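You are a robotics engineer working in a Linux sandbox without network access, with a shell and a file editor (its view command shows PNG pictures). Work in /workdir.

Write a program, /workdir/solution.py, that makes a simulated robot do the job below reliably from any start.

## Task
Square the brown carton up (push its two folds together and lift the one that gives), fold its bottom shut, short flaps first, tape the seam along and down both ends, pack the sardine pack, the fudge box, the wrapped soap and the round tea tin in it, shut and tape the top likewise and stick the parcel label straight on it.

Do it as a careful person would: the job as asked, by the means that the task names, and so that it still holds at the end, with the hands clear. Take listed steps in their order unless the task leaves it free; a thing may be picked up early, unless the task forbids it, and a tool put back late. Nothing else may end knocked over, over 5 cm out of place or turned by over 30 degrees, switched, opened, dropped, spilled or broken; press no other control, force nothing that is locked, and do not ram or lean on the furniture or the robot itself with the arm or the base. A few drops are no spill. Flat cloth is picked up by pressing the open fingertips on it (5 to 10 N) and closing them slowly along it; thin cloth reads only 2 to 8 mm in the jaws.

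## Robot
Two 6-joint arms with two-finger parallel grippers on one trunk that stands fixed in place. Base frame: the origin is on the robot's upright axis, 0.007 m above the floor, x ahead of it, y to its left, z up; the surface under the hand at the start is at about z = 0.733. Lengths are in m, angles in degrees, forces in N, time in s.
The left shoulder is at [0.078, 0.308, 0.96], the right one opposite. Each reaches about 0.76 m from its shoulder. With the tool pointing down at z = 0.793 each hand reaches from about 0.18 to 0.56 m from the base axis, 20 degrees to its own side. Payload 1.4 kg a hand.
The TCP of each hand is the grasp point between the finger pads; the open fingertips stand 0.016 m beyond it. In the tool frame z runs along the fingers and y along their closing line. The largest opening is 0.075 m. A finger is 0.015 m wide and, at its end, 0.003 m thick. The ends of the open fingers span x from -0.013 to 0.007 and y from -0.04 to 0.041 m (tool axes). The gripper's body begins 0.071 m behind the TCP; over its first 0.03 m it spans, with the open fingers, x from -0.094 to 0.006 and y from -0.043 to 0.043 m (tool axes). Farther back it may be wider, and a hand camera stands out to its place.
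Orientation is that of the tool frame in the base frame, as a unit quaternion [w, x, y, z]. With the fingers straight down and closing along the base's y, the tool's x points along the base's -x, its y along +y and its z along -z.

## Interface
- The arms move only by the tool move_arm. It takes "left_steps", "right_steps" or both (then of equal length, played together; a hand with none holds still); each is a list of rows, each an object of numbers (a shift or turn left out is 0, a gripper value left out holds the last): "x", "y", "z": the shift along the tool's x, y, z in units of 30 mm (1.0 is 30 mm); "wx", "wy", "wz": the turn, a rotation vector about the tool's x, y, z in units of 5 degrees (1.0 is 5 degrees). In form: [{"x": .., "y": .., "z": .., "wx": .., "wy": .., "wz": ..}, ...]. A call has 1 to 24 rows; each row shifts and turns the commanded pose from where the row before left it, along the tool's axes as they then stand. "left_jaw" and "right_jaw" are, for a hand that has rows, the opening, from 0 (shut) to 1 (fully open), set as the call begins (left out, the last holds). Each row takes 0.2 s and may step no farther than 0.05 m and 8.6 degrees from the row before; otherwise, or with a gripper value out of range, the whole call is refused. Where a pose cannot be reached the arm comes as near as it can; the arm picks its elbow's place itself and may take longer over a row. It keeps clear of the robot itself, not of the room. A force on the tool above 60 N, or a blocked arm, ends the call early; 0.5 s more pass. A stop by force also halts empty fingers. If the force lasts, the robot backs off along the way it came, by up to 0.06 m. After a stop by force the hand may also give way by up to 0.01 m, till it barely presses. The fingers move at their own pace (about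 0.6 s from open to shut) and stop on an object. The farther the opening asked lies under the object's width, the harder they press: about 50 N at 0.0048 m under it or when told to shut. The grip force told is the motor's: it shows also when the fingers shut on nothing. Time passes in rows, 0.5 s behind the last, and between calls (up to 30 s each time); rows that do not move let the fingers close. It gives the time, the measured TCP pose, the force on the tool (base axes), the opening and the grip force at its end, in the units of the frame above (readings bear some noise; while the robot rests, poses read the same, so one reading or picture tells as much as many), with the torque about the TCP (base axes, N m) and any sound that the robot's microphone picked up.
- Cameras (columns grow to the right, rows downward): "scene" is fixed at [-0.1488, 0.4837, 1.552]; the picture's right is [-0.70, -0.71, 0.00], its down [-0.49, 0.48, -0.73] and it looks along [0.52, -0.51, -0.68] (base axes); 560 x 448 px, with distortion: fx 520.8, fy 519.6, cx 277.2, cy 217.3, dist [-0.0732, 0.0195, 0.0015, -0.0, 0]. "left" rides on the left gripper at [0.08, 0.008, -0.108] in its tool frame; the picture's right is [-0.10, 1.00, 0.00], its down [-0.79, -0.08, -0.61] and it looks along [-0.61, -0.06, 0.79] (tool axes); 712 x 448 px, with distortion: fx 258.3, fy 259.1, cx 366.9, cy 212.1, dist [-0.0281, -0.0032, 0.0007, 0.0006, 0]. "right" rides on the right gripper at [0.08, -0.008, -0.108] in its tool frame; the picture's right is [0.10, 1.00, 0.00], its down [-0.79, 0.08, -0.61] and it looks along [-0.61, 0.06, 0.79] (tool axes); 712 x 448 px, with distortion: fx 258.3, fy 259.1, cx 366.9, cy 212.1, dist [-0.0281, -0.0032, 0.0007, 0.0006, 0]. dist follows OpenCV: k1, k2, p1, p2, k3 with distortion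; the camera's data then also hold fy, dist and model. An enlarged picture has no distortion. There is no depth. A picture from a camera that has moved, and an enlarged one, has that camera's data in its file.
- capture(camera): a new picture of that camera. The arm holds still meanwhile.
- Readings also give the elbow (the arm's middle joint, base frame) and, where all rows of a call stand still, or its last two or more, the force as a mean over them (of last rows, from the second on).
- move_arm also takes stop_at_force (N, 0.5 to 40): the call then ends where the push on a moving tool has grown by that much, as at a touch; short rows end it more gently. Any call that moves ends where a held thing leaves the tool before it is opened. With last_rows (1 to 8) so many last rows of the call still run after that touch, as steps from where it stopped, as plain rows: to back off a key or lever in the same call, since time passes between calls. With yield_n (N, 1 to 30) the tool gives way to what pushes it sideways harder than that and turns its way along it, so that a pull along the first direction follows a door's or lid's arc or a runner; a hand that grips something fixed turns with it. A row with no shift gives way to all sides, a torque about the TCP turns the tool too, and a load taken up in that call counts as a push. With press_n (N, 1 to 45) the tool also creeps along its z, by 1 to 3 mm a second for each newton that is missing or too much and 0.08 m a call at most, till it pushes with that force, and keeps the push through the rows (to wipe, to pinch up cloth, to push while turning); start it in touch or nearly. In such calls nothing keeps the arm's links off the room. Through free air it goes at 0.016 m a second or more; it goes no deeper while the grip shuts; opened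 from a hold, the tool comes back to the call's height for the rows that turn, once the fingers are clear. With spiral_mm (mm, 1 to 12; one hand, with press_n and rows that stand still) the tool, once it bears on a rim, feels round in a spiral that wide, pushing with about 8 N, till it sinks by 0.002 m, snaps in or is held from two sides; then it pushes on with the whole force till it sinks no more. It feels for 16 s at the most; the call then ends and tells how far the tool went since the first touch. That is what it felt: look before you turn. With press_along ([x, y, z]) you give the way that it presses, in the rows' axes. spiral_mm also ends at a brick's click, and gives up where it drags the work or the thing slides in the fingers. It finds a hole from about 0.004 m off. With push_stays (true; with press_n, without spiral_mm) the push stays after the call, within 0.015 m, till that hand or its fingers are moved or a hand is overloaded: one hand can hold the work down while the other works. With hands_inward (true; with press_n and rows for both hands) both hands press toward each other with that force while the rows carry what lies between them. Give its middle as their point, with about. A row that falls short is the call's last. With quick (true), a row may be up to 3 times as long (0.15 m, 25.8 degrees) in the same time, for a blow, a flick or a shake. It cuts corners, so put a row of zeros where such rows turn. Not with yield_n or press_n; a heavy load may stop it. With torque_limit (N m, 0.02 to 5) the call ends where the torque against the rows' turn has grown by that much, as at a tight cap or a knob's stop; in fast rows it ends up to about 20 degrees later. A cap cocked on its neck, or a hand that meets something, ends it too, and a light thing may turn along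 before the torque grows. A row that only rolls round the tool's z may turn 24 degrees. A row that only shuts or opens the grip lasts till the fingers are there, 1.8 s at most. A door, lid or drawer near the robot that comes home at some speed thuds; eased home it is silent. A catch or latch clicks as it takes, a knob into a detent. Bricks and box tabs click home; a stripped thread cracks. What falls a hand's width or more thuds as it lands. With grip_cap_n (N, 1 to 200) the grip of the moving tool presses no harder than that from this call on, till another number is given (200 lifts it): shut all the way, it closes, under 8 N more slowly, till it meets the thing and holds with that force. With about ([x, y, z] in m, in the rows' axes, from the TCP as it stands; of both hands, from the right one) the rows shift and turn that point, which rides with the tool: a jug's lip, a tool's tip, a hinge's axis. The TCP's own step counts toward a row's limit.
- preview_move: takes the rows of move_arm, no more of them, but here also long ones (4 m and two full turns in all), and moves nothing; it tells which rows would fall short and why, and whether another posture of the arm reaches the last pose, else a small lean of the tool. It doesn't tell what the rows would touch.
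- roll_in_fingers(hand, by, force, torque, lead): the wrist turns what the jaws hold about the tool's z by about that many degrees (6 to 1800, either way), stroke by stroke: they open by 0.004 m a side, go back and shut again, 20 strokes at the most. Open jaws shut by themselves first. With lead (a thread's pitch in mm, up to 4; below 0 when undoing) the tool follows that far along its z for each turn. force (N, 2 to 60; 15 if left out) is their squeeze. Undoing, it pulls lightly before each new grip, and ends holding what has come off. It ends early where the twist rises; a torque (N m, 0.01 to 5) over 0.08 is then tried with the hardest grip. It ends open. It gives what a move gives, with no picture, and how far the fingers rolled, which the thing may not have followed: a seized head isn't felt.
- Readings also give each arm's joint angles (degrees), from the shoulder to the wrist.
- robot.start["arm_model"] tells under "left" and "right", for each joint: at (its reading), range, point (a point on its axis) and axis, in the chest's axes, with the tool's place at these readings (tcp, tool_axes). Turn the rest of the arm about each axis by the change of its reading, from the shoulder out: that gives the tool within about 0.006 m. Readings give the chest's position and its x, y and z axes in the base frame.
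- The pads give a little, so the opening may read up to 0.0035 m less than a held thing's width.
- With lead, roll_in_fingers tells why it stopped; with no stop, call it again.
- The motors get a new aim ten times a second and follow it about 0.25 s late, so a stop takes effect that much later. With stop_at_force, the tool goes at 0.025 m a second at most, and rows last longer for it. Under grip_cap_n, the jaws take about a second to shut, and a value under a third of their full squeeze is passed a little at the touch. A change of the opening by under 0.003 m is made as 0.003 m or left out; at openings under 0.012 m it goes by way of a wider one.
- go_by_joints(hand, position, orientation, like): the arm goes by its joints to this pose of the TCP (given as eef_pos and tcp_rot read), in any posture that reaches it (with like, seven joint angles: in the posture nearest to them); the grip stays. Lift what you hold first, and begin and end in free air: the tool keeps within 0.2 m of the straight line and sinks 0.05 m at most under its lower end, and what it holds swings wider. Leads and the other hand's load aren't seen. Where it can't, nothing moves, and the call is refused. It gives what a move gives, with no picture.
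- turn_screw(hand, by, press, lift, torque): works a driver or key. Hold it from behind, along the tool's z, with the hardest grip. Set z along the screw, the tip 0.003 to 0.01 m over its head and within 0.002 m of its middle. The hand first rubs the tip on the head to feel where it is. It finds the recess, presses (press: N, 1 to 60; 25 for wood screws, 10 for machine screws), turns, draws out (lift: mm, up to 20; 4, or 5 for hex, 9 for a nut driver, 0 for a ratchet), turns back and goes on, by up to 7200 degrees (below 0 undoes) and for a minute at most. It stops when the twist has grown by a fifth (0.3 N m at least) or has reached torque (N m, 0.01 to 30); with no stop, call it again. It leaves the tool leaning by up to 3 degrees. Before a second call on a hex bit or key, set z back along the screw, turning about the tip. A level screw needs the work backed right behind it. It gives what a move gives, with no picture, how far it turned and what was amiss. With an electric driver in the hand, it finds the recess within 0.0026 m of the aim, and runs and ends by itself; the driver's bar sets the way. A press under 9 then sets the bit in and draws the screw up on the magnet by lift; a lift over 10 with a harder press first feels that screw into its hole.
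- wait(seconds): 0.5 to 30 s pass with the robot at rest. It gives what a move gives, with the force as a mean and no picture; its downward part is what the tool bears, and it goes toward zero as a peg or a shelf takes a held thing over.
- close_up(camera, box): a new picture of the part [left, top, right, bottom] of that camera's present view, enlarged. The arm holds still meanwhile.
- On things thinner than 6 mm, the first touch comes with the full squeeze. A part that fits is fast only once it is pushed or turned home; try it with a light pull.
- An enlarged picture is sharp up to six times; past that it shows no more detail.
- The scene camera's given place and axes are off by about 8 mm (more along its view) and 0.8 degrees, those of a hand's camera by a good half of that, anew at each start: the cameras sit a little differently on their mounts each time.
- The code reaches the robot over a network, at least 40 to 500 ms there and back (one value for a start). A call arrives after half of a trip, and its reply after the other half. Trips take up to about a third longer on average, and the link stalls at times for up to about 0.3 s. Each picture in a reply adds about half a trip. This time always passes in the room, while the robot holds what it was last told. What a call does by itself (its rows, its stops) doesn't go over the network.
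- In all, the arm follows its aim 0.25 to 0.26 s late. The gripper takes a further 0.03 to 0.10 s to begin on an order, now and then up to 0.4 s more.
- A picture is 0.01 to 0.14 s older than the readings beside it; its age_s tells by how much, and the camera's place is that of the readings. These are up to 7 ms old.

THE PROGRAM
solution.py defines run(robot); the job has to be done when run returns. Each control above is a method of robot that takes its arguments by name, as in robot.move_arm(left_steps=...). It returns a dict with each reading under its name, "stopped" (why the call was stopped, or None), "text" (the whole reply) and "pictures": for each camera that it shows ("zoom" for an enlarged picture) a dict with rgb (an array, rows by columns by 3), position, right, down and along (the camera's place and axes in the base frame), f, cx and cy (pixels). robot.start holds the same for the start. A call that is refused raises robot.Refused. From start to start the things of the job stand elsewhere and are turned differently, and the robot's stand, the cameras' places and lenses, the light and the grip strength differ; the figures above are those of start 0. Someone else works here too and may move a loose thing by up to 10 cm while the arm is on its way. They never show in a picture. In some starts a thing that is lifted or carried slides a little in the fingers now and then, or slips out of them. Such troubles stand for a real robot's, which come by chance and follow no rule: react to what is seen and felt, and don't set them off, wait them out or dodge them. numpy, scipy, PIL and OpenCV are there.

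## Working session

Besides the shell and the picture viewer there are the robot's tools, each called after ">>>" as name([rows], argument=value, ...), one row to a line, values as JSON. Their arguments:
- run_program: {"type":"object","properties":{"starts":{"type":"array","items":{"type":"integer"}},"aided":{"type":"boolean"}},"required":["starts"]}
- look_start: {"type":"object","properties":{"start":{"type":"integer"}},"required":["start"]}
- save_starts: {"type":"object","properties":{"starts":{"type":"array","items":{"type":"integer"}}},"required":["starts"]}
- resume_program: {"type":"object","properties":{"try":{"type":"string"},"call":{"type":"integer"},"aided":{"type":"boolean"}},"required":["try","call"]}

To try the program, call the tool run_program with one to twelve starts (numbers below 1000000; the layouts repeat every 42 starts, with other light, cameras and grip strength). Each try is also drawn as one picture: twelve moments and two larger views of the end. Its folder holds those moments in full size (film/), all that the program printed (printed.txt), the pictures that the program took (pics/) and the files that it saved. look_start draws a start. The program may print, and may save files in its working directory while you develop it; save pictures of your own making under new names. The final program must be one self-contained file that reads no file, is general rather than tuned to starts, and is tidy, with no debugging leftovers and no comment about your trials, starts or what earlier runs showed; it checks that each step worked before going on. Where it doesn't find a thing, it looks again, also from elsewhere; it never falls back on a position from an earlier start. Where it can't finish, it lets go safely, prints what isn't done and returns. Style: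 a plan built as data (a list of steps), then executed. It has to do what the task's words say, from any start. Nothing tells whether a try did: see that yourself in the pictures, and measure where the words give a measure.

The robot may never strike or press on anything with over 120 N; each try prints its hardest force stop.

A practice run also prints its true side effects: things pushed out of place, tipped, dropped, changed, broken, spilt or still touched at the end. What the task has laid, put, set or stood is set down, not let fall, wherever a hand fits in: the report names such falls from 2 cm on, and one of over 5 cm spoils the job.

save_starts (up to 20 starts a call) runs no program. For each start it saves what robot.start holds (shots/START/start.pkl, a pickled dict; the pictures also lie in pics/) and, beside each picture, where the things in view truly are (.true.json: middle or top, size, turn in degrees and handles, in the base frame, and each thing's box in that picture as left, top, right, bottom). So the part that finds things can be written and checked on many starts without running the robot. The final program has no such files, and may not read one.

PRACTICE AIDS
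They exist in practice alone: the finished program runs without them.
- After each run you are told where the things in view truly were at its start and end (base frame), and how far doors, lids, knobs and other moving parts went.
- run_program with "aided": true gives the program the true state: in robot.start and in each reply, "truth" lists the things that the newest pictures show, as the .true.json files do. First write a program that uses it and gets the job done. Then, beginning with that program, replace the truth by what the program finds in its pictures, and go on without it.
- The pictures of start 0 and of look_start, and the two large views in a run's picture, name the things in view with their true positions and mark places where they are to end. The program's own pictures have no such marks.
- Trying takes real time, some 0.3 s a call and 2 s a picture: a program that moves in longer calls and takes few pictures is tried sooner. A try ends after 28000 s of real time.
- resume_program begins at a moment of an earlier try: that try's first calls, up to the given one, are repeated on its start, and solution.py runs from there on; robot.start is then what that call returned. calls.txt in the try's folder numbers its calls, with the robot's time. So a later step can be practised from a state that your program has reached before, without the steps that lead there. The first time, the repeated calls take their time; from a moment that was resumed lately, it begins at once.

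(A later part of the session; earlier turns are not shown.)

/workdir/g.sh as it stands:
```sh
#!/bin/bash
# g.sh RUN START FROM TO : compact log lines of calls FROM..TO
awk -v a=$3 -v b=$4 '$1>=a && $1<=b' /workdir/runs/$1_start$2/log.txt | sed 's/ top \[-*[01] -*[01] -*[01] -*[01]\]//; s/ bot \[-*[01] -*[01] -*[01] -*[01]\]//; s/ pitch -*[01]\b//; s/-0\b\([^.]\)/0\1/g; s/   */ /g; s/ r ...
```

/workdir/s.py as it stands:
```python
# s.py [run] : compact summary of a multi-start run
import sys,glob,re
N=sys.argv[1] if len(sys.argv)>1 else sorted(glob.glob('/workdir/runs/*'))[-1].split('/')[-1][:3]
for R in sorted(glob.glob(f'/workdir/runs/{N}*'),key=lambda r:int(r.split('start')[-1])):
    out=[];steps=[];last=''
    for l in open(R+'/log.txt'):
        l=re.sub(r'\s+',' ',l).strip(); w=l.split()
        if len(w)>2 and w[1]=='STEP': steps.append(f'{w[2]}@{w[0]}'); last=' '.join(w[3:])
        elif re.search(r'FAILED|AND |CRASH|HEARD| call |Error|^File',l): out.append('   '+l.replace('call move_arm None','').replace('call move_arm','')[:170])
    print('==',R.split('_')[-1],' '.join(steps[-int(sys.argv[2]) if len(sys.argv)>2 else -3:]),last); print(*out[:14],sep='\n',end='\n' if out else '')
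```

```bash
cd /workdir; cat p/taper.py p/arms.py
```

```text
from turner import *

# ---------------------------------------------------------------- taping

# The roller's way: along the seam and above it, the gun's backward lean, and the push along the seam and upward.
# It goes lightly round the edges, where a push would make it jump.
END = LENGTH / 2 + CARD / 2 + ROLLER
TAPE_WAY = np.array([(-END - 0.05, -0.03, 12, 0, 0), (-END - 0.004, -0.068, 12, 0, 0), (-END, -0.068, 12, 6.2, 0), (-END, -0.009, 12, 6.2, 0),
                     (-END, -0.007, 12, 1, 0), (-END + 0.002, 0.015, 14, 0.5, 0), (-END + 0.028, ROLLER + 0.002, 16, 0.5, 0),
                     (-END + 0.028, ROLLER, 16, 0.7, -6), (0.01, ROLLER, 16, 0.7, -6), (END - 0.045, ROLLER, -25, 0.7, -6),
                     (END - 0.025, ROLLER, -30, 0, -6), (END - 0.025, ROLLER, -30, 0, -1), (END + 0.002, 0.012, -40, 0, 0),
                     (END + 0.002, -0.016, -45, 0, 0), (END, -0.016, -45, -6, 0), (END, -0.068, -45, -6, 0), (END + 0.004, -0.068, -45, 0, 0),
                     (END + 0.045, -0.066, -31, 0, 0)])

# The way's stretches: from which row to which, and how often the tape is heard to pay out on them if it sticks all along.
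UP_WALL, FIRST_HALF, SECOND_HALF, DOWN_WALL, CUT = (0, 3, 3), (3, 8, 7), (8, 10, 5), (10, 15, 3), (15, 17, 0)
HANDOVER = SECOND_HALF[0]


def gun_poses(S, way):
    return S @ pose(way[:, :1] * X + way[:, 1:2] * Z, rot(Y, -way[:, 2]) @ axes(Y, -Z))


def gun_grips(for_taping):
    """Tool poses on the gun's handle, and what each costs. For taping, the hand's camera has to be over the roll."""
    tilt, ahead = (grid(range(14, 30, 3), [1]) if for_taping else grid(range(-5, 36, 5), (1, -1))).T
    return pose(-0.004 * Z, rot(Y, -tilt) @ axes(-Z, ahead[:, None] * X)), ((tilt - 20) / (9 if for_taping else 40)) ** 2


class Taper(Turner):
    """Tapes a seam with the gun in the right hand, while the left one holds the carton."""

    def gun_places(self, steps):
        """Level frames for the gun, shifted and turned about its roll from where it belongs, and what each costs for lack of room."""
        gun = self.home["tape gun"]
        roll = apply(gun.pose, ROLL)
        places = pose(roll + steps * [1, 1, 0], rot(Z, steps[:, 2])) @ pose(-roll)
        return places @ gun.pose @ GUN_HOLD, self.crowding(places, shape("tape gun", gun), self.solids("tape gun"), 0.03, 0.03)

    def take_gun(self):
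        """Take the gun for taping. If the wrist cannot do so where it lies, lay it more handily first."""
        errand = Errand("tape gun", *gun_grips(True))
        if self.pick_plan("right", errand)[0] > FAIR:
            steps = grid(np.arange(-0.12, 0.05, 0.02), np.arange(0, 0.13, 0.02), range(-10, 51, 10))
            goals, costs = self.gun_places(steps)
            costs += self.rate("right", [Stage(goals @ errand.grips[2], OPEN, self.solids("tape gun"))], stay=0) + np.linalg.norm(steps / [0.15, 0.15, 90], axis=1)
            best = np.argsort(costs)[:20]
            aside = Errand("tape gun", *gun_grips(False), goals[best], costs[best] - costs.min())
            self.put(self.take(aside, ["right"]), aside)
        self.take(errand, ["right"])

    def return_gun(self, attempt):
        """Lay the gun back where it belongs; by way of another grip, if the wrist cannot do so with this one."""
        steps = grid(np.arange(-0.12, 0.05, 0.01), np.arange(-0.02, 0.13, 0.01), range(-15, 51, 5))
        goals, costs = self.gun_places(steps)
        amiss = np.linalg.norm(steps / [0.028, 0.028, 17], axis=1)
        near = Errand("tape gun", *gun_grips(False), goals, costs - costs.min() + np.minimum(amiss, 1) ** 2 + 2 * (amiss > 1) + 0.1 * amiss)
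        if self.load["right"].name:
            self.check_held("right")
            self.put("right", near)
            self.close_look("right", "tape gun")
        for again in (True, False):
            far, turned = gap(*(gun.pose @ pose(GUN_MIDDLE) for gun in (self.things["tape gun"], self.home["tape gun"])))
            log("   gun is off by", mm(far), turned)  #D
            if far < 0.035 and turned < 21:
                return
            if again:
                home = near._replace(goals=goals[amiss < 1], costs=amiss[amiss < 1] ** 2)
                self.put(self.take(home, ["right"]), home)
                self.close_look("right", "tape gun")
        raise Failed("the tape gun is not back in its place")

    def tape_plan(self, carton, end, grip):
        """The right hand's way with the gun, and the left hand's two holds: first on both long flaps, then beside the seam."""
        S, solids = seam_frame(carton), self.solids("carton", "tape gun")
        shut = shape("carton", bent(carton, {(wall, end): 90 for wall in WALLS}))
        guns = gun_poses(S, TAPE_WAY)
        held = balls_round(shape("tape gun", Thing(pose())), grip)
        way = self.choose("right", [Stage(gun @ grip, 0.022, solids, held=held) for gun in guns], stay=0)
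        bulk = [solid._replace(half=np.add(solid.half, 0.012 * bool(solid.colour))) for solid in shape("tape gun", Thing(pose()))]
        passing = [(moved(gun, bulk), q) for gun, q in zip(guns, self.arms["right"].inverse(way.poses)[0])]
        along, tilt, flip = grid((0.065, 0.08), range(-10, 61, 5), (0, 180)).T
        first = S @ tip_at(np.outer(along, X), rot(Y, 180 + tilt) @ rot(Z, flip))
        spots = np.repeat(grid((0.06, 0.03, 0, -0.03), [-0.068], [0]), len(ANY_TURN), 0)
        second = tip_on(apply(S, spots), np.tile(ANY_TURN, (4, 1, 1)), Z)
        holds = []
        for poses, opening, moments, prefer in ((first, OPEN, passing[HANDOVER:HANDOVER + 1], ((tilt - 25) / 40) ** 2 + 10 * (along - 0.065)),
                                                (second, 0, passing[HANDOVER:], 2 * (1 + second[:, 2, 2]) ** 2 + ((spots[:, 0] + 0.03) / 0.05) ** 2)):
            stages = [Stage(pose((0.03 + 0.6 * opening) * Z) @ poses, opening, solids + moments[0][0], other=moments[0][1])]
            holds.append(self.choose("left", stages + [Stage(poses, opening, solids + gun, shut, other=q) for gun, q in moments], prefer))
        return way, *holds

    def set_for_taping(self, attempt, end):
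        grip = GUN_HOLD @ gun_grips(True)[0][2]
        self.set_handy(attempt, TAPING, further_cost=lambda there: max(0, sum(choice.cost for choice in self.tape_plan(there, end, grip)) - 1.5))

    def roll(self, S, way):
        """Run the roller through these rows of its way."""
        grip = inv(self.load["right"].thing.pose)
        for start, goal in zip(way, way[1:]):
            for step in np.linspace(start, goal, int(np.linalg.norm((goal - start)[:2]) / 0.017) + 2)[1:]:
                push = S[:3, :3] @ (step[3] * X + step[4] * Z)
                heard = len(self.sounds)  #D
                self.creep({"right": gun_poses(S, step[None]) @ grip}, 0.004, 2, 4, {"right": unit(push)}, speed=0.04, push={"right": push})
                log("     roll", mm(step[:2]), mm(apply(inv(S), self.point("right"))), (self.effort("right") @ S[:3, :3]).round(), self.sounds[heard:].replace("heard: ", ""))  #D
                if self.opening("right") < 0.012:
                    raise Failed("the tape gun slipped out of the jaws")
                if np.linalg.norm(self.lag("right")) > 0.022:
                    raise Failed("the tape gun's roller left its way")

    def lay_tape(self, S, *stretches):
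        """Roll along stretches, and to and fro over each, more firmly, if too little tape paid out. Gives whether it stuck all along."""
        stuck = True
        for first, last, pieces in stretches:
            way, self.sounds = TAPE_WAY[first:last + 1], ""
            self.roll(S, way)
            log("   rips", self.sounds.count("rip"), "of", pieces)  #D
            if self.sounds.count("rip") < pieces:
                firm, self.sounds = way[np.abs(way[:, 3:] - way[-1, 3:]).max(1) < 1] * [1, 1, 1, 1.25, 1.4], ""
                back = np.where(np.abs(firm[:, 3:4]) < 1, [1, 1, 1, -1, 1], 1) * firm
                self.roll(S, [*back[::-1], *firm])
                log("   again", self.sounds.count("rip"))  #D
                stuck &= self.sounds.count("rip") >= 2 * pieces - 3
        return stuck

    def tape(self, attempt, end):
        """Press the long flaps shut, and lay tape up one end of the carton, along the seam and down the other end."""
        self.shut.discard(end)
        if not self.load["right"].name:
            self.take_gun()
        for _ in range(2):
            way, first, second = self.tape_plan(self.watch(free=["left"]), end, inv(self.load["right"].thing.pose))
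            log("   tape", why(way, first, second))  #D
            self.come_to([way, first], (None, OPEN))
            self.check_held("right")
        self.move({"left": pose(0.035 * Z) @ first.poses[1]}, 0.05)
        self.creep({"left": first.poses[1]}, 0.005, 2, loose={"left": Z}, speed=GENTLY, push={"left": -20 * Z})
        carton = self.watch(bent(self.carton, {(wall, end): 90 for wall in WALLS}), free=())
        if flap_angles(carton, LONG, end).min() < 78:
            raise Failed("the long flaps did not go down")
        S, self.things["carton"] = seam_frame(carton), bent(carton, {(wall, end): 90 for wall in WALLS})
        self.shut.add(end)
        self.load["right"] = self.load["right"]._replace(point=self.load["right"].thing.pose[:3, 3])
        stuck = self.lay_tape(S, UP_WALL, FIRST_HALF)
        self.ease(*SIDES, right=-6 * Z)
        self.move({"left": first.poses[0]}, 0.05)
        second = self.tape_plan(self.watch(free=()), end, inv(self.load["right"].thing.pose))[2]
        log("   second", why(second))  #D
        self.come_to([second])
        self.creep({"left": second.poses[1]}, 0.004, 2, loose={"left": Z}, speed=0.035)
        self.move({"left": second.poses[1]}, rest=3, push={"left": (0.7 * len(self.packed) - 20) * Z})
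        S = seam_frame(self.watch(free=()))
        stuck &= self.lay_tape(S, SECOND_HALF, DOWN_WALL, CUT)
        self.load["right"] = self.load["right"]._replace(point=TIP)
        self.lift_off("left")
        log("   lifted off", mm(self.lag("left")), self.effort("left").round())  #D
        self.lookout("left", S[:3, 3], 0.5, 0.45)
        if not stuck:
            raise Failed("the tape did not stick all along")
from geometry import *

# ---------------------------------------------------------------- the robot's build

SIDES = ("left", "right")
SIGN = {"left": 1.0, "right": -1.0}
OTHER = {"left": "right", "right": "left"}

# Joint vectors are in radians: base yaw, three pitches, wrist yaw, roll; all right-handed,
# and zero with the upper arm upright and the rest pointing ahead.
UPPER, FORE, FORE_UP, WRIST, HAND, HAND_SIDE = 0.264, 0.245, 0.06, 0.074, 0.1663, 0.044
LINKS = pose([[0, 0, 0], [0.02, 0, 0], [0, 0, UPPER], [FORE, 0, FORE_UP], [WRIST, 0, 0], [0, 0, 0]])
JOINT_AXES = (2, 1, 1, 1, 2, 0)
TOOL = pose([HAND, 0, -HAND_SIDE], np.column_stack([-Z, Y, X]))
SHOULDER = {side: np.array([0.06, 0.3 * SIGN[side], 0.96]) for side in SIDES}
LOW = {"left": np.radians([-173, -88, -88, -88, -88, -118]), "right": np.radians([-148, -88, -88, -88, -88, -118])}
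HIGH = {"left": np.radians([148, 118, 85, 88, 88, 118]), "right": np.radians([173, 118, 85, 88, 88, 118])}
STIFFNESS = np.array([80.0, 80, 80, 10, 10, 10])
FRICTION = np.radians([0.4, 1.0, 1.0, 1.2, 1.2, 1.2])
MOUNT = {side: pose([0.08, 0.008 * s, -0.108], axes([-0.61, -0.06 * s, 0.79], [-0.1 * s, 1, 0])) for side, s in SIGN.items()}
TRUE_AT = np.radians([0, 10, 16, 64, 0, 0])
TIP = np.array([-0.003, 0.0, 0.016])
ARM_BALLS = {1: np.array([(0, 0, 0.065, 0.042), (0, 0, 0.13, 0.042), (0, 0, 0.2, 0.042)]),
             2: np.array([(0, 0, 0, 0.055), (0.06, 0, 0.06, 0.045), (0.12, 0, 0.06, 0.038), (0.18, 0, 0.06, 0.038), (0.02, 0, 0.045, 0.08)]),
             3: np.array([(0, 0, 0, 0.045), (0.03, 0, 0.05, 0.035), (0.074, 0, 0.06, 0.037)])}
POLE = np.outer([-0.09, -0.04, 0.02], Z)
TRUNK = [Solid(pose([0, 0, 0.82]), (0.165, 0.42, 0.036)), Solid(pose([-0.05, 0, 1.2]), (0.05, 0.1, 0.4))]


def hand_parts(opening):
    """Balls (x, y, z, radius) in the tool frame that cover the two fingers, the body, the motor and the camera."""
    finger = []
    for s in (0.0, 0.2, 0.45, 0.7, 0.95):
        r = 0.0015 + 0.011 * s
        finger += [(x, opening / 2 + r, 0.0145 - 0.078 * s, r) for x in np.linspace(0.005 - r, r - 0.010 - 0.078 * s, 2 + (s > 0.5))]
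    return [np.array(finger), np.array(finger) * [1, -1, 1, 1],
            grid((-0.008, -0.044, -0.080), (-0.029, 0.029), [-0.085], [0.016]),
            grid([-0.044], [0], (-0.12, -0.15, -0.175), [0.032]),
            np.vstack([grid((0.005, 0.023, 0.041, 0.059), [0], [-0.122], [0.008]), (0.088, 0, -0.118, 0.018)])]


def carry(T, balls):
    """Centres of balls that ride on one pose or many."""
    return balls[:, :3] @ np.swapaxes(T[..., :3, :3], -1, -2) + T[..., None, :3, 3]


class Arm:
    """An arm's geometry. Its trim holds the offsets of its joints, and nudges of its camera and of its stand.

    The stand is placed so that the offsets leave the TCP where it is read in the posture TRUE_AT.
    Joint vectors, poses and trims may be single or come in arrays."""

    def __init__(self, side, trim=np.zeros(18)):
        self.side, self.offsets, self.mount = side, trim[..., :6], MOUNT[side] @ nudge(trim[..., 6:12])
        self.stand = pose(SHOULDER[side])
        read, bare = (self.forward(q)[..., :3, 3] for q in (TRUE_AT, TRUE_AT + self.offsets))
        self.stand = pose(read) @ nudge(trim[..., 12:]) @ pose(-bare) @ self.stand

    def frames(self, q):
        """Frames of the six links and of the tool."""
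        q = np.asarray(q)
        T, frames, cos, sin = self.stand, [], np.cos(q), np.sin(q)
        for n, k in enumerate(JOINT_AXES):
            M = LINKS[n] + np.zeros(q.shape[:-1] + (1, 1))
            i, j = (k + 1) % 3, (k + 2) % 3
            M[..., i, i], M[..., j, j], M[..., j, i], M[..., i, j] = cos[..., n], cos[..., n], sin[..., n], -sin[..., n]
            T = T @ M
            frames.append(T)
        return frames + [T @ TOOL]

    def forward(self, q):
        return self.frames(q)[-1]

    def jacobian(self, q, point):
        """How a point of the tool shifts with each joint."""
        frames = self.frames(q)
        w = np.stack([F[..., :3, k] for F, k in zip(frames, JOINT_AXES)], -1)
        return np.cross(w, apply(frames[-1], point)[..., None] - np.stack([F[..., :3, 3] for F in frames[:6]], -1), axis=-2)

    def inverse(self, T):
        """Joints for tool poses, and their least margin to a limit in degrees (below 0: out of reach)."""
        T = inv(self.stand) @ T
        x, y, z = (np.moveaxis(T[..., :3, k], -1, 0) for k in range(3))
        w = np.moveaxis(apply(T, [-HAND_SIDE, 0, -HAND]), -1, 0)
        q1 = np.arctan2(w[1], w[0])
        c, s = np.cos(q1), np.sin(q1)
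        pitch = np.arctan2(-z[2], c * z[0] + s * z[1])
        q5 = np.arcsin(np.clip(c * z[1] - s * z[0], -1, 1))
        r = np.hypot(w[0], w[1]) - 0.02 - WRIST * np.cos(pitch)
        h = w[2] + WRIST * np.sin(pitch)
        fore, d = math.hypot(FORE, FORE_UP), np.hypot(r, h)
        bend = np.arccos(np.clip((d * d - UPPER ** 2 - fore ** 2) / (2 * UPPER * fore), -1, 1))
        q2 = np.arctan2(r, h) - np.arctan2(fore * np.sin(bend), UPPER + fore * np.cos(bend))
        q3 = bend - math.pi / 2 + math.atan2(FORE_UP, FORE)
        q4 = wrap(pitch - q2 - q3, 2 * math.pi)
        up = np.array([c * np.sin(pitch), s * np.sin(pitch), np.cos(pitch)])
        q = np.stack([q1, q2, q3, q4, q5, np.arctan2((up * y).sum(0), -(up * x).sum(0))], -1)
        low, high = self.limits()
        return q, np.minimum(np.degrees(np.minimum(q - low, high - q).min(-1)), 500 * (UPPER + fore - d))

    def limits(self):
        return LOW[self.side] + np.maximum(self.offsets, 0), HIGH[self.side] + np.minimum(self.offsets, 0)

    def balls(self, q, hand):
        """Centres and radii of the balls that cover the arm, after those of its hand."""
        frames = self.frames(q)
        groups = [(frames[6], hand)] + [(frames[k], balls) for k, balls in ARM_BALLS.items()]
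        return np.concatenate([carry(*group) for group in groups], -2), np.concatenate([balls[:, 3] for _, balls in groups])

    def lumps(self, q, opening, own_camera):
        """Convex groups of balls that hide things from a camera."""
        frames = self.frames(q)
        parts = hand_parts(opening)
        parts[:3] = [part * [1, 1, 1, 0] + np.c_[0 * r, 0.3 * r * np.sign(part[:, 1]), 0 * r, 1.3 * r] for part in parts[:3] for r in [part[:, 3]]]
        groups = [(frames[6], part) for part in parts[:4 if own_camera else 5]]
        groups += [(frames[0], np.array([(0, 0, -0.1, 0.05), (0.01, 0, 0, 0.055)])), (frames[2], ARM_BALLS[2][:4]),
                   (frames[1], np.array([(0, 0, 0, 0.045), (0, 0, UPPER, 0.045)])), (frames[3], ARM_BALLS[3])]
        return [(carry(*group), group[1][:, 3] + (0.003 if own_camera else 0.01)) for group in groups]


AS_READ = {side: Arm(side) for side in SIDES}


def off_trunk(side, Q, hand):
    """How far each ball of an arm is from the trunk, as the robot itself reckons it from these joint readings."""
    centres, radii = AS_READ[side].balls(Q, hand)
    return np.min([distance(centres, solid) for solid in TRUNK], 0) - radii


def admissible(side, Q, opening):
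    """The nearest joint vectors that the robot will take as a command."""
    for _ in range(2):
        room = off_trunk(side, Q[:, None] + 0.001 * np.eye(7, 6), np.vstack(hand_parts(opening))).min(-1)
        slope = (room[:, :6] - room[:, 6:]) / 0.001
        Q = Q + slope * np.clip(0.006 - room[:, 6:], 0, 0.02) / ((slope ** 2).sum(1, keepdims=True) + 0.001)
    least = np.maximum(LOW[side], np.radians([-180, -90, -74, -90, -86, -120]))
    return np.clip(Q, least + 0.02, HIGH[side] - [0.02, 0.02, 0.02, 0.02, 0.05, 0.02])
```

```bash
cd /workdir; cat p/mover.py p/packer.py; python3 s.py 092 2
```

```text
from handler import *

# ---------------------------------------------------------------- picking and placing the goods

SQUEEZE = {"sardine pack": 13, "fudge box": 6, "wrapped soap": 11, "tea tin": 13, "tape gun": 200}

# Where the jaws take the gun's handle, in the gun's frame.
GUN_HOLD = pose([-0.186, 0.031, 0])

# A thing to be moved: the grips that will do and the level frames where it may end, each with their costs;
# the height to come down from; and the solids that hem the hand in there, which has to be put up with.
Errand = namedtuple("Errand", "name grips prefer goals costs rise fence", defaults=(None, None, 0.06, []))


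def level_frames(name, thing):
    """Frames where a thing is held, with z up and y along a way in which the jaws may close on it; and its half sizes in them."""
    if name == "tape gun":
        return (thing.pose @ GUN_HOLD)[None], np.array([0.06, 0.011, 0.029])
    solid = shape(name, thing)[0]
    up = int(np.abs(solid.pose[2, :3]).argmax())
    across, along = sorted(set(range(3)) - {up}, key=lambda k: solid.half[k])
    yaws = np.arange(0, 360, 20) if solid.sides > 4 and up == 2 else heading(solid.pose[:3, along]) + np.array([0, 180])
    return pose(solid.pose[:3, 3], rot(Z, yaws)), solid.half[[along, across, up]]


def grips_on(half):
    """Tool poses in the level frame of a thing with these half sizes, and what each costs."""
    tilt, off = grid(range(-48, 49, 6), (0, -0.25, 0.25) if half[0] > 0.03 else [0]).T
    turns = rot(Y, 180 + tilt)
    height = np.maximum(half[2] - 0.022, 0.005 - half[2] + 0.008 * np.abs(turns[:, 2]).sum(1))
    return tip_at(np.outer(off * half[0], X) + np.outer(height, Z) + 0.008 * turns[:, :, 2], turns), (tilt / 45) ** 2 + np.abs(off)


class Mover(Handler):
    """Moves the goods from place to place."""

    def close_look(self, side, name):
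        """Find a thing afresh in a hand's camera and the scene's. Gives whether it lies about where it was."""
        thing = self.things[name]
        views = self.look((side, "scene"), corners(shape(name, thing)).mean(0) + 0.15 * grid((-1, 1), (-1, 1), [0]))
        seen = self.find_near(name, views)
        peek("seen", self, name, views, seen)  #D
        if seen.score < SEEN:
            self.things[name] = self.hunt(name)
            return False
        slip = offset(views[0].eye, seen.fit.eyes[0])
        near = apply(views[0].eye @ inv(nudge(0.6 * slip)) @ inv(views[0].eye), seen.thing.pose[:3, 3])
        self.things[name] = seen.thing._replace(pose=pose(np.r_[near[:2], seen.thing.pose[2, 3]], seen.thing.pose[:3, :3]))
        return astray(name, thing, seen.thing) < 0.012

    def pick_plan(self, side, errand):
        """The best way for a hand to take a thing so that it can also put it at one of the goals, if there are any."""
        name, grips, prefer = errand[:3]
        frames, half = level_frames(name, self.things[name])
        if errand.goals is not None:
            pairs = (errand.goals @ grips[:, None]).reshape(-1, 4, 4)
            placing = self.rate(side, self.put_stages(errand, pairs, 2 * half[1]), np.add.outer(prefer, errand.costs).ravel(), 0, 3)
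            prefer = np.minimum(placing.reshape(len(grips), -1).min(1), 99) - bool(errand.fence) * min(placing.min(), DOABLE)
        lean, twist = grid((0, -9, 9), (0, -8, 8) if name == "tape gun" else [0]).T
        leans = pose(np.outer(0.0006 * np.abs(lean), Z), rot(Z, twist) @ rot(X, lean))
        poses = ((frames @ leans[:, None]).reshape(-1, 4, 4) @ grips[:, None]).reshape(-1, 4, 4)
        prefer = np.add.outer(prefer, np.repeat(np.abs(lean) / 6 + np.abs(twist) / 10, len(frames))).ravel()
        opening = min(OPEN, 2 * half[1] + 0.024)
        choice = self.choose(side, [Stage(pose(0.045 * Z) @ poses @ pose(-0.025 * Z), opening, self.solids()), Stage(poses, opening, self.solids(name))], prefer)
        return choice.cost, choice, grips[choice.index // (len(leans) * len(frames))], frames[choice.index % len(frames)], opening

    def put_stages(self, errand, poses, width):
        return [Stage(pose(up * Z) @ poses, width + 0.008, errand.fence or self.solids(errand.name)) for up in (errand.rise, errand.rise / 2, 0)]

    def push_free(self, name):
        """Push a good that the jaws cannot get round to where there is more room. Gives whether that could be done."""
        solids, ways = shape(name, self.things[name]), rot(Z, np.arange(0, 360, 20)) @ X

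        def plan(n):
            line = [*solids[0].pose[:2, 3], self.table + 0.013] - np.outer(np.arange(0, 0.09, 0.002), ways[n])
            behind = tip_at(line[(distance(line, solids[0]) > 0.014).argmax()], ANY_TURN)
            stages = [Stage(pose(0.02 * Z) @ behind @ pose(-0.03 * Z), 0, self.solids()), Stage(behind, 0, self.solids()),
                      Stage(pose(0.064 * ways[n]) @ behind, 0, self.solids(name))]
            choice = cheapest(self.choose(side, stages, 1 + ANY_TURN[:, 2, 2]) for side in SIDES)
            return choice.cost, choice

        choice = cheapest_of(self.crowding(pose(0.05 * ways), solids, self.solids(name), 0.055, 0.03), plan, 8)[1]
        log("   push", name, why(choice), mm(choice.poses[2][:3, 3] - choice.poses[1][:3, 3]))  #D
        if choice.cost > 1.5 * FAIR:
            return False
        self.make_way(choice)
        self.come_to([choice])
        self.creep({choice.side: choice.poses[1]}, 0.004, 2, 4, speed=0.04)
        self.move({choice.side: choice.poses[2]}, GENTLY)
        self.move({choice.side: self.drawn_back(choice.side, choice.poses[2], 0.07)}, 0.06)
        self.close_look(choice.side, name)
        return True

    def take(self, errand, sides=SIDES):
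        """Pick a thing up with the hand that is best for the errand. Gives that hand."""
        name = errand.name
        for left in range(5)[::-1]:
            cost, choice, grip, frame, opening = cheapest(self.pick_plan(side, errand) for side in sides)
            log("   pick", name, why(choice))  #D
            if cost > 1.5 * FAIR and sides == SIDES and left > 2 and self.push_free(name):
                continue
            side = choice.side
            self.make_way(choice)
            self.come_to([choice], [opening])
            if self.close_look(side, name):
                break
        else:
            raise Failed(f"the {name} does not stay where it was seen")
        frames, half = level_frames(name, self.things[name])
        found = frames[gap(frames, frame)[1].argmin()]
        goal = found @ inv(frame) @ choice.poses[1]
        self.creep({side: pose(0.034 * Z) @ goal}, 0.002, 2, speed=0.08)
        self.creep({side: goal}, 0.003, 3, 4, speed=0.035)
        if np.linalg.norm(self.lag(side) / [0.016, 0.016, 0.008]) > 1:
            log("   lag", mm(self.lag(side)), self.effort(side).round(), mm(self.point(side) - self.table * Z))  #D
            raise Failed(f"the fingers met something on their way to the {name}")
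        if abs(self.grip(side, 0, SQUEEZE[name]) - 2 * half[1]) > 0.011:
            raise Failed(f"the jaws missed the {name}")
        log("   gripped", name, mm(self.opening(side)), mm(2 * half[1]), self.reply[side + "_gripper_force"])  #D
        self.hold(side, name, self.things[name]._replace(pose=inv(found @ grip) @ self.things[name].pose), grip)
        self.move({side: self.drawn_back(side, goal, 0.07)}, 0.06)
        log("   lifted", mm(self.opening(side)), self.reply[side + "_gripper_force"])  #D
        self.check_held(side)
        return side

    def put_plan(self, side, errand):
        return self.choose(side, self.put_stages(errand, errand.goals @ self.load[side].grip, self.opening(side)), errand.costs)

    def put(self, side, errand):
        """Set what the hand holds down at the best of the errand's goals."""
        choice, width = self.put_plan(side, errand), self.opening(side)
        log("   put", errand.name, why(choice), mm(errand.goals[choice.index][:3, 3]))  #D
        self.make_way(choice)
        self.come_to([choice], [None])
        for up in (*np.linspace(errand.rise, 0.016, int(errand.rise / 0.035) + 1)[1:], 0):
            if up:
                self.creep({side: pose(up * Z) @ choice.poses[2]}, 0.003, 2, 4, {side: Z}, speed=0.06)
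            else:
                self.move({side: choice.poses[2]}, GENTLY, push={side: -2.5 * Z})
            log("     down", mm(up), mm(self.lag(side)), self.effort(side).round())  #D
            if self.lag(side)[2] < (-0.008 if up else -0.015) - 0.0015 * self.load[side].weight or self.opening(side) < 0.012:
                self.move({side: choice.poses[0]}, 0.08)
                raise Failed(f"the {errand.name} did not get down to its place")
        self.release(side, width + 0.009)
        self.creep({side: choice.poses[1::-1]}, 0.012, 3, 6, speed=0.08, grip_cap_n=200)

    def free_spots(self, name, thing, keep_off=(), handy=1.0, but=None):
        """Level frames for a thing on the table, the best first, and what each costs for lack of room and for being unhandy for the right arm."""
        half = level_frames(name, thing)[1]
        x, y, yaw = grid(np.arange(0.2, 0.6, 0.025), np.arange(-0.6, 0.45, 0.025), range(0, 180, 45)).T
        spots = pose(np.c_[x, y, np.full(len(x), self.table + half[2])], rot(Z, yaw))
        left, right = (np.hypot(x - SHOULDER[side][0], y - SHOULDER[side][1]) for side in SIDES)
        own = left if thing.pose[1, 3] > -0.1 else right
        cost = self.crowding(spots, [Solid(pose(), half)], self.solids(name, but) + list(keep_off), 0.055, 0.01) + 2 * np.hypot(x - thing.pose[0, 3], y - thing.pose[1, 3])
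        cost += handy * np.clip((right - 0.42) / 0.04, 0, 1.5) ** 2 + (np.maximum(0, np.abs(own - 0.34) - 0.1) / 0.03) ** 2 + (np.maximum(0, 0.28 - x) / 0.03) ** 2
        best = np.argsort(cost)[:200]
        spots = np.array([spots[best], spots[best] @ turn(Z, 180)])
        taking = self.rate("right", [Stage(spots @ pose((0.025 - half[2]) * Z, rot(Y, 162)), OPEN, self.solids(name, but, *["carton"] * lying(self.carton)))], stay=0)
        cost = cost[best] + handy * np.minimum(taking.reshape(2, -1).min(0) / FAIR, 1)
        best = np.argsort(cost)[:30]
        return np.concatenate(spots[:, best]), np.tile(cost[best], 2)

    def setting_down(self, name, thing, keep_off=(), handy=1.0):
        """The errand of setting a good on a free spot."""
        spots, costs = self.free_spots(name, thing, keep_off, handy)
        return Errand(name, *grips_on(level_frames(name, thing)[1]), spots, costs - costs[0])

    def shift_aside(self, name, keep_off=(), handy=1.0):
        errand = self.setting_down(name, self.things[name], keep_off, handy)
        side = self.take(errand)
        self.put(side, errand)
        self.close_look(side, name)
        self.step_back()

    def make_room(self, zone, *keep_off):
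        """Move the goods that reach into a solid out of it."""
        for name in GOODS:
            balls = balls_round(shape(name, self.things[name]), pose())
            if (distance(balls[:, :3], zone) < balls[:, 3]).any():
                self.shift_aside(name, [solid._replace(half=np.subtract(solid.half, 0.02)) for solid in (zone, *keep_off)])
from taper import *

# ---------------------------------------------------------------- packing

# How high the floor inside the carton lies. Where the goods go, in their order: how far towards an end, and how far away from the robot.
FLOOR, BERTHS = 0.0075, ((0.057, 0.044), (0.057, 0.046), (0.052, -0.016), (0.022, -0.016))

# The tint that the card gives to the light in there.
LIGHT_INSIDE = np.float32([0.08, 0.13])


class Packer(Taper):
    """Lays the goods side by side in the carton."""

    def watch_packed(self, free=SIDES):
        """Look at the carton. What is packed has gone with it."""
        carton = self.watch(free=free)
        self.things.update({name: thing._replace(pose=carton.pose @ thing.pose) for name, thing in self.packed.items()})
        return carton

    def look_inside(self, name):
        """Look down into the carton: note where the packed goods lie by now, and the named one if it shows there."""
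        floor = ground(self.carton.pose, self.table + FLOOR)
        poses = viewpoints("right", floor[:3, 3], (0.36, 0.4), (80, 88))
        self.go("right", self.choose("right", [Stage(poses, OPEN, self.solids(), other=self.joints("left"))], stay=0.3).poses[0], OPEN)
        views, area = self.look(["right"]), np.repeat(floor[:2, 3], 2) + [-0.12, 0.12, -0.12, 0.12]
        views[0].tones[..., :2] -= LIGHT_INSIDE
        for good in {*self.packed, name}:
            ways = [way._replace(form=self.things[good].form) for way in stances(good, self.table + FLOOR)]
            seen = search(good, views, ways, area, shape("carton", self.carton), lift=0.003, form=[0.02])
            peek("seen", self, good, views, seen)  #D
            if seen.score > SEEN and (np.abs(apply(inv(floor), seen.thing.pose[:3, 3])[:2]) < [LENGTH / 2, WIDTH / 2]).all():
                self.note_packed(good, seen.thing)

    def note_packed(self, name, thing):
        self.things[name], self.packed[name] = thing, thing._replace(pose=inv(self.carton.pose) @ thing.pose)

    def packing(self, name, half):
        """The errand of laying a good with these half sizes at the next berth, or else where there is room, or else on another good."""
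        along, across = BERTHS[len(self.packed)]
        floor = ground(self.carton.pose, self.table + FLOOR) @ turn(Z, 180 * (self.carton.pose[0, 1] < 0))
        others = moved(inv(floor), [shape(other, self.things[other])[0] for other in self.packed])
        spots = grid(np.linspace(-0.063, 0.063, 19), (-0.023, -0.017, -0.011, 0.01, 0.028, 0.039, 0.045), [0])
        spots = np.vstack([spots] + [other.pose[:3, 3] * [1, 1, 2] for other in others])
        costs = np.minimum(((np.abs(spots[:, 0]) - along) / 0.016) ** 2 + ((spots[:, 1] - across) / 0.007) ** 2, 2.5) + 2 * (spots[:, 2] > 0)
        rim = corners([Solid(pose(0.01 * Z), half * [1, 1, 0], None, GOODS[name][2])])
        reach = spots[:, None] + np.vstack([rim, rim * [0.5, 1, 1] * (half[0] > 0.03), rim * [1, 0, 1], grid([0], (-1, 0, 1), [1]) * [0, half[1] + 0.004, 0.01]])
        for other in others:
            costs += (spots[:, 2] == 0) * 4 * np.maximum(0, 1 - distance(reach, other).min(1) / 0.007) ** 2
        lean = 8 + 270 * spots[:, 1]
        goals = floor @ pose(spots + np.outer(half[2] + half[1] * np.radians(lean), Z), rot(X, lean))[costs < costs.min() + 2]
        fence = [Solid(plate.pose @ pose(0.03 * Y), plate.half + 0.03 * Y) for hinge, plate in carton_plates(self.carton).items() if "bottom" not in hinge]
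        fence += [other._replace(half=other.half - 0.011) for other in moved(floor, others)]
        return Errand(name, *grips_on(half), np.r_[goals, goals @ turn(Z, 180)], np.tile(costs[costs < costs.min() + 2] - costs.min(), 2), HEIGHT + FLAP + 0.025, fence)

    def bring_near(self, name):
        """Set a good where the right hand can take it. If other goods fill that part of the table, one of them is moved first."""
        thing = self.things[name]
        offers = [(costs[0] + 6 * (other != name), spots[0], other) for other in GOODS if other not in self.packed
                  for spots, costs in [self.free_spots(name, thing, (), 5, other)]]
        spot, other = cheapest(offers)[1:]
        log("   offers", [(o[2], o[0]) for o in offers])  #D
        if other != name:
            self.shift_aside(other, [Solid(spot, level_frames(name, thing)[1])])
        self.shift_aside(name, handy=5)

    def pack(self, attempt, name):
        """Lay a good in the carton. One that is out of the right hand's reach is first brought nearer."""
        self.watch_packed()
        if attempt and not self.load["right"].name:
            self.look_inside(name)
        if name in self.packed:
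            return self.forget_packed()
        if not self.load["right"].name:
            self.review()
            if attempt:
                self.things[name] = self.hunt(name)
            errand = self.packing(name, level_frames(name, self.things[name])[1])
            cost = self.pick_plan("right", errand)[0]
            log("   pack", name, cost)  #D
            if cost > FAIR:
                self.bring_near(name)
            self.take(errand, ["right"])
        half = level_frames(name, self.load["right"].thing._replace(pose=self.load["right"].grip @ self.load["right"].thing.pose))[1]
        for _ in range(3):
            carton, choice = self.carton, self.put_plan("right", self.packing(name, half))
            self.make_way(choice)
            self.come_to([choice], [None])
            self.check_held("right")
            if gap(self.watch_packed(free=()).pose, carton.pose)[0] < 0.01:
                break
        self.put("right", self.packing(name, half))
        self.note_packed(name, self.things[name])
        self.look_inside(name)
        self.forget_packed()

    def forget_packed(self):
        self.things = {name: thing for name, thing in self.things.items() if name not in self.packed}
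== start1 24@1237 25@1311 press_label | sim 2306 wall 2508 cpu 144
   726 HEARD (thud)
== start3 7@495 8@528 set_for_taping | sim 802 wall 973 cpu 100
   64  stopped in row 11 (left hand): the held thing left the tool; the commanded pose is now the measured one ()
   64 FAILED lay_handy stopped in row 11 (left hand): the held thing left the tool; the commanded pose is now the measured one (lay_handy:153 make_room:180 shift_aside:171 p
   589 FAILED tape the right hand was held up (tape:144 lay_tape:116 roll:104 creep:185 move:180 play:167)
   696 FAILED tape the tape gun's roller left its way (tape:153 lay_tape:116 roll:109)
   747 FAILED tape the tape gun's roller left its way (tape:144 lay_tape:116 roll:109)
   836 FAILED tape the tape gun's roller left its way (tape:144 lay_tape:121 roll:109)
== start5 24@1458 25@1532 press_label | sim 2248 wall 2497 cpu 292
   485  (right hand out of reach, approached as far as the arm can: row 8 (row 8: joint 4 at its end (1 is at the shoulder); short by 0.025 m and 2.0 degrees))
   486 FAILED fold_long a pose was out of reach (fold_long:230 shut_long:201 come_to:177 go:171 play:163)
== start6 24@1385 25@1460 press_label | sim 1805 wall 2189 cpu 152
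== start9 24@1339 25@1415 press_label | sim 1909 wall 2195 cpu 155
   1002  (the right forearm leant on something, up to 4 N)
   1003  (the right forearm leant on something, up to 5 N)
   1004  (the right forearm leant on something, up to 6 N)
   1005  (the right forearm leant on something, up to 8 N)
   1006  (the right forearm leant on something, up to 6 N)
== start10 7@602 8@637 set_for_taping | sim 973 wall 1136 cpu 148
   389  (right hand out of reach, approached as far as the arm can: row 4 (row 4: the arm can't take that pose from this posture; short by 0.014 m and 4.0 degr)
   390 FAILED fold_long a pose was out of reach (fold_long:230 shut_long:201 come_to:177 go:171 play:163)
   428  (right hand out of reach, approached as far as the arm can: row 3 (row 3: joint 4 at its end (1 is at the shoulder); short by 0.008 m and 2.0 degrees))
   429 FAILED fold_long a pose was out of reach (fold_long:230 shut_long:201 come_to:177 go:171 play:163)
   536 FAILED fold_long the long flaps sprang back too far (fold_long:235)
   681 HEARD (thud)
   681  stopped in row 5 (right hand): the held thing left the tool; the commanded pose is now the measured one ()
   681 FAILED tape stopped in row 5 (right hand): the held thing left the tool; the commanded pose is now the measured one (tape:134 come_to:177 go:171 play:158)
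   715 FAILED tape the tape gun is nowhere in sight (tape:130 take_gun:49 take:105 close_look:44 hunt:137)
   749 FAILED tape the tape gun is nowhere in sight (tape:130 take_gun:49 take:105 close_look:44 hunt:137)
== start11 7@360 8@393 set_for_taping | sim 620 wall 787 cpu 88
   435 FAILED tape the right hand lacks reach or room (tape:134 come_to:175)
   455 FAILED tape the right hand lacks reach or room (tape:134 come_to:175)
   475 FAILED tape the right hand lacks reach or room (tape:134 come_to:175)
   495 FAILED tape the right hand lacks reach or room (tape:134 come_to:175)
== start12 24@1264 25@1339 press_label | sim 2157 wall 2493 cpu 153
```

```bash
cd /workdir; W=230 ./g.sh 092 1 660 745; sed -n 720,730p runs/092_start1/calls.txt | cut -c1-250
```

```text
660 held sardine 0.835 91 [0 0 1] [0 0 0] (ERR [0 -2 -2])
663 see 0.81/0.81 436 [409 -195 52] yaw 118 roll 1 c 88 ERR [-1 3 -2] -0.1
663 put sardine ((r 1.3)) [469 -226 771]
667 down 178 [-2 -1 -5] [1 0 -1]
668 down 146 [-3 -1 -4] [1 0 -1]
669 down 113 [-3 -1 -3] [1 0 -1]
670 down 81 [-1 -1 -3] [2 0 -1]
671 down 48 [-1 0 -2] [1 0 -1]
672 down 16 [-2 -1 -2] [1 0 -1]
673 down 0 [5 -2 2] [2 0 -3]
678 seen sardine 0.80/0.80 82 [464 -225 21] 117 ERR [1 -1 -1] -0.2 [-0.02]
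678 STEP 12 | sim 1255 wall 1352 cpu 87
681 seen tin 0.66/0.70 95 [366 8 22] 80 ERR [0 0 1] 0 [-0.08]
684 see 0.77/0.77 528 [409 -198 52] yaw 117 roll 1 c 88 ERR [0 0 -2] 0
687 fudge 0.303
687 pick fudge ((r 0.3))
693 seen fudge 0.89/0.89 137 [344 192 19] 84 ERR [-2 5 -2] 0.4 [-0.01]
700 gripped fudge 50 49 4.2
701 lifted 49 6.1
704 held fudge 0.866 103 [1 0 -4] [0 -2 0] (ERR [-1 5 7])
710 held fudge 0.94 85 [0 -1 0] [0 0 1] (ERR [-1 3 2])
713 see 0.75/0.75 428 [410 -197 54] yaw 117 roll 1 c 87 ERR [0 2 0] 0
713 put fudge ((r 0.9)) [424 -126 775]
716 down 178 [0 -1 -2] [1 0 -1]
717 down 146 [1 -1 -2] [1 0 -1]
718 down 113 [1 -1 -2] [1 0 -1]
719 down 81 [-1 -2 -1] [1 0 0]
720 down 48 [1 -1 -1] [1 0 0]
721 down 16 [-1 -2 -3] [1 0 -1]
722 down 0 [-4 -4 -12] [2 1 -8]
726 HEARD (thud)
727 seen sardine 0.74/0.74 77 [471 -230 21] 104 ERR [3 6 -1] 0.6 [-0.02]
727 seen fudge 0.71/0.78 79 [418 -121 25] 135 ERR [1 6 -2] 0.2 [-0.01]
727 STEP 13 | sim 1332 wall 1422 cpu 91
733 see 0.76/0.76 438 [411 -194 54] yaw 118 roll 1 c 87 ERR [0 4 0] 0.1
736 soap 0.268
736 pick soap ((r 0.3))
740 seen soap 0.88/0.88 90 [297 47 17] 45 ERR [-2 4 2] 0.6 [-0.01]
744 gripped soap 46 46 14.1
745 lifted 46 14.1
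720 1318.6 s move_arm
721 1320.3 s move_arm
722 1322.1 s move_arm
723 1323.9 s move_arm
724 1325.7 s move_arm
725 1329.4 s move_arm
726 1332.1 s move_arm
727 1332.7 s capture
728 1334.0 s capture
729 1334.7 s capture
730 1335.4 s capture
```

```bash
cd /workdir; cat p/harness.py; ls runs/092_start1 | head -20; ls runs/092_start1 | grep -E '7[0-3][0-9]'; ls runs/092_start1/film
```

```text
"""development harness: logging, truth comparison, overlays, checkpoints for resume"""
import os,glob,pickle,time,json,traceback
import trace_dev
from models import *
from PIL import Image
TRUE={'tape gun':'blue tape gun','tea tin':'round tea tin','feeder':'parcel label','label':'parcel label','leaflet':'carton leaflet'}
class H: n=0; stop=99; fails=0; most=99; index=0; T={}; job=None; t0=time.time(); c0=time.process_time(); k=0; pics=True; shots=[]
def write(s):
    with open('log.txt','a') as f: print(H.n,s,file=f)
def note(r):
    for t in r.get('truth',[]): H.T[t['name'].replace('brown carton ','')]=dict(t,n=H.n)
def on_call(rig,name,r):
    H.n+=1; note(r)
    ex=[l[:150] for l in r['text'].split('\n') if l and not l.startswith(('time','stops so far','stopped in','left_','right_','chest','taken','heard')) and 'joints allow' not in l and 'times; it has' not in l]
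    snd=[l[7:] for l in r['text'].split('\n') if l.startswith('heard')]
    if snd and 'rip' not in snd[0] and 'snap' not in snd[0]: log('  HEARD',snd)
    if (ex and name!='close_up') or r['stopped']: log('  call',name,r['stopped'],ex)
    for k,p in r.get('pictures',{}).items():
        with open(f'shot{H.n:03d}.pkl','wb') as f: pickle.dump(dict(pic=p,last={a:b for a,b in (r if 'left_eef_pos' in r else rig.reply).items() if a!='pictures'},T=H.T,trim=rig.trim),f)
def true_carton(T=None):
    T=T or H.T; ws=[(T[w+' wall']['n'],T[w+' wall']['now'] if w!='back' else 180-T[w+' wall']['now']) for w in ('left','right','back') if w+' wall' in T]
    if not ws: return None
    form=np.array([max(ws)[1]]+[T.get(f'{w} {e} flap',{'now':0})['now'] for w,e in HINGES[1:]]); A=[];B=[];n=[]
    for k,s in carton_plates(Thing(pose(),form)).items():
        name='brown carton' if k=='front' else k+' wall' if isinstance(k,str) else f'{k[0]} {k[1]} flap'
        if name in T: A.append(s.pose[:3,3]);B.append(T[name]['centre']);n.append(T[name]['n'])
    m=np.array(n)>=sorted(n)[-3]; A=np.array(A)[m];B=np.array(B)[m]
    R=Rotation.align_vectors(B-B.mean(0),A-A.mean(0))[0].as_matrix()
    return Thing(pose(B.mean(0)-R@A.mean(0),R),form)
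def true_thing(name):
    if name=='carton': return true_carton()
    t=H.T.get(TRUE.get(name,name))
    if t is None or name=='leaflet': return None
    T=pose(t['centre'],rot(Z,t['yaw']+90*(name in('feeder','label'))))
    return Thing(T@pose([.1405,-.0495,0]) if name=='tape gun' else T,[t['size'][0]/2/GOODS[name][1][0]] if name in GOODS else [])
def say_carton(c): B=c.pose; return (mm(B[:3,3]-[0,0,H.job.table]),'yaw',round(heading(B[:3,0])),'roll',round(math.degrees(math.atan2(B[2,1],B[2,2]))),'pitch',round(math.degrees(math.asin(B[2,0]))),'c',round(c.form[0]),'top',np.round(c.form[1:5]),'bot',np.round(c.form[5:]))
def truth(tag='',name='carton'):
    t=true_thing(name)
    if t is None: return log('   ',tag) if tag else None
    log('   ',tag,'TRUE',*(say_carton(t) if name=='carton' else (name,mm(t.pose[:3,3]-[0,0,H.job.table]),round(heading(t.pose[:3,0])),'tilt',H.T[TRUE.get(name,name)].get('tilt'))))
def draw(view,eye,solids):
    img=view.rgb.copy(); img[view.clear<0.5]=img[view.clear<0.5]*[1,1,0.8]+[0,0,35]
    P,o,w,inner=outline(view,eye,solids,TRUNK[:1],0.008)
    for (u,v),i in zip(view.project(P,eye),inner): cv2.circle(img,(int(u*16),int(v*16)),12,(255,255,0) if i else (0,255,0),-1,cv2.LINE_AA,4)
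    return img,len(P)
def on_fit(name,views,eyes,solids,score):
    if not H.pics: return
    I=[draw(v,e,solids) for v,e in zip(views,eyes)]
    if len(I)>3: I=sorted(I,key=lambda i:-i[1])[:3]
    h=max(i[0].shape[0] for i in I); img=np.hstack([np.pad(i[0],((0,h-i[0].shape[0]),(0,0),(0,0))) for i in I]); H.k+=1
    cv2.putText(img,f'{H.n} {name} {score:.2f}',(5,25),0,0.8,(255,255,255),2); Image.fromarray(img).save(f'o{H.n:03d}_{H.k:03d}_{name.replace(" ","")}.jpg',quality=90)
def on_seen(job,name,views,seen):
    on_fit(name,views,seen.fit.eyes,shape(name,seen.thing),seen.score); t=true_thing(name); s=seen.thing; e=()
    if t is not None:
        dy=wrap(heading(s.pose[:3,0])-heading(t.pose[:3,0]),180 if name in GOODS else 360)*(name!='tea tin')
        e=('ERR',mm(s.pose[:3,3]-t.pose[:3,3]),round(dy,1),np.round(np.array(s.form)-(t.form if name!='label' else 0),2 if name in GOODS else 0))
    log('  seen',name,'%.2f/%.2f'%(seen.score,seen.fit.match),seen.fit.count,*(say_carton(s) if name=='carton' else (mm(s.pose[:3,3]-[0,0,job.table]),round(heading(s.pose[:3,0])))),*e)
def on_held(name,thing):
    t=H.T.get(TRUE.get(name,name))
    if t is None or H.n-t['n']>3: return ''
    if name!='tape gun': return 'ERR',mm(thing.pose[:3,3]-t['centre'])
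    G=thing.pose; e=apply(G,[-.1405,.0495,0])-t['centre']; e2=apply(G,[-.234,.0326,0])-t.get('handles',[[0,0,0]])[0]
    return 'ERR',mm(e),'roller',mm(2.5*e-1.5*e2)
def key(r): return np.r_[r['time'],r['left_joint angles'],r['right_joint angles']]
def checkpoint(job,index,label=''):
    d={k:v for k,v in job.__dict__.items() if k!='robot'}; d['reply']={k:v for k,v in job.reply.items() if k!='pictures'}
    with open(f'ck{H.n:04d}.pkl','wb') as f: pickle.dump(key(job.reply),f); pickle.dump((d,index,H.n,H.T),f)
    log('STEP',index,label,'| sim',round(job.reply['time']),'wall',round(time.time()-H.t0),'cpu',round(time.process_time()-H.c0)); return index>=H.stop
def on_failed(job,n,label,failure):
    log('FAILED',label,failure,[f'{f.name}:{f.lineno}' for f in traceback.extract_tb(failure.__traceback__)[1:]]); H.fails+=1
    job.look(); truth('at failure'); return H.fails>=H.most
def restore(job):
    H.job=job; trace_dev.hooks.update(log=write,call=on_call,fit=on_fit,seen=on_seen,truth=truth,held=on_held,checkpoint=checkpoint,failed=on_failed,start=lambda:H.index); r=job.robot.start; index=0; name=''
    if r['time']>0:
        fs=sorted(glob.glob('/workdir/runs/*_'+os.getcwd().split('_')[-1]+'/ck????.pkl'))[::-1]
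        e=[np.abs(pickle.load(open(f,'rb'))-key(r)).sum() for f in fs]; name=fs[int(np.argmin(e))],min(e)
        with open(name[0],'rb') as f: pickle.load(f); d,index,H.n,H.T=pickle.load(f)
        job.__dict__.update(dict(dict(shut=set(),packed={}),**d))
    note(r); log('begin',time.strftime('%X'),name); H.index=index; return index
def begin(cls,robot):
    if robot.start['time']>0: job=cls.__new__(cls); job.robot=robot
    else: job=cls(robot)
    return job,restore(job)
calls.txt
ck0045.pkl
ck0106.pkl
ck0206.pkl
ck0252.pkl
ck0297.pkl
ck0336.pkl
ck0416.pkl
ck0449.pkl
ck0571.pkl
ck0587.pkl
ck0628.pkl
ck0678.pkl
ck0727.pkl
ck0772.pkl
ck0819.pkl
ck0825.pkl
ck0870.pkl
ck0906.pkl
ck0992.pkl
ck0727.pkl
o704_091_fudgebox.jpg
o710_092_fudgebox.jpg
o713_093_carton.jpg
o727_094_sardinepack.jpg
o727_095_fudgebox.jpg
o733_096_carton.jpg
shot702.pkl
shot703.pkl
shot704.pkl
shot708.pkl
shot709.pkl
shot710.pkl
shot711.pkl
shot712.pkl
shot713.pkl
shot727.pkl
shot728.pkl
shot729.pkl
shot730.pkl
shot731.pkl
shot732.pkl
shot733.pkl
shot734.pkl
shot735.pkl
shot736.pkl
shot739.pkl
00_0s.png
01_311s.png
02_518s.png
03_868s.png
04_1144s.png
05_1263s.png
06_1478s.png
07_1702s.png
08_1808s.png
09_2039s.png
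10_2079s.png
11_2314s.png
```

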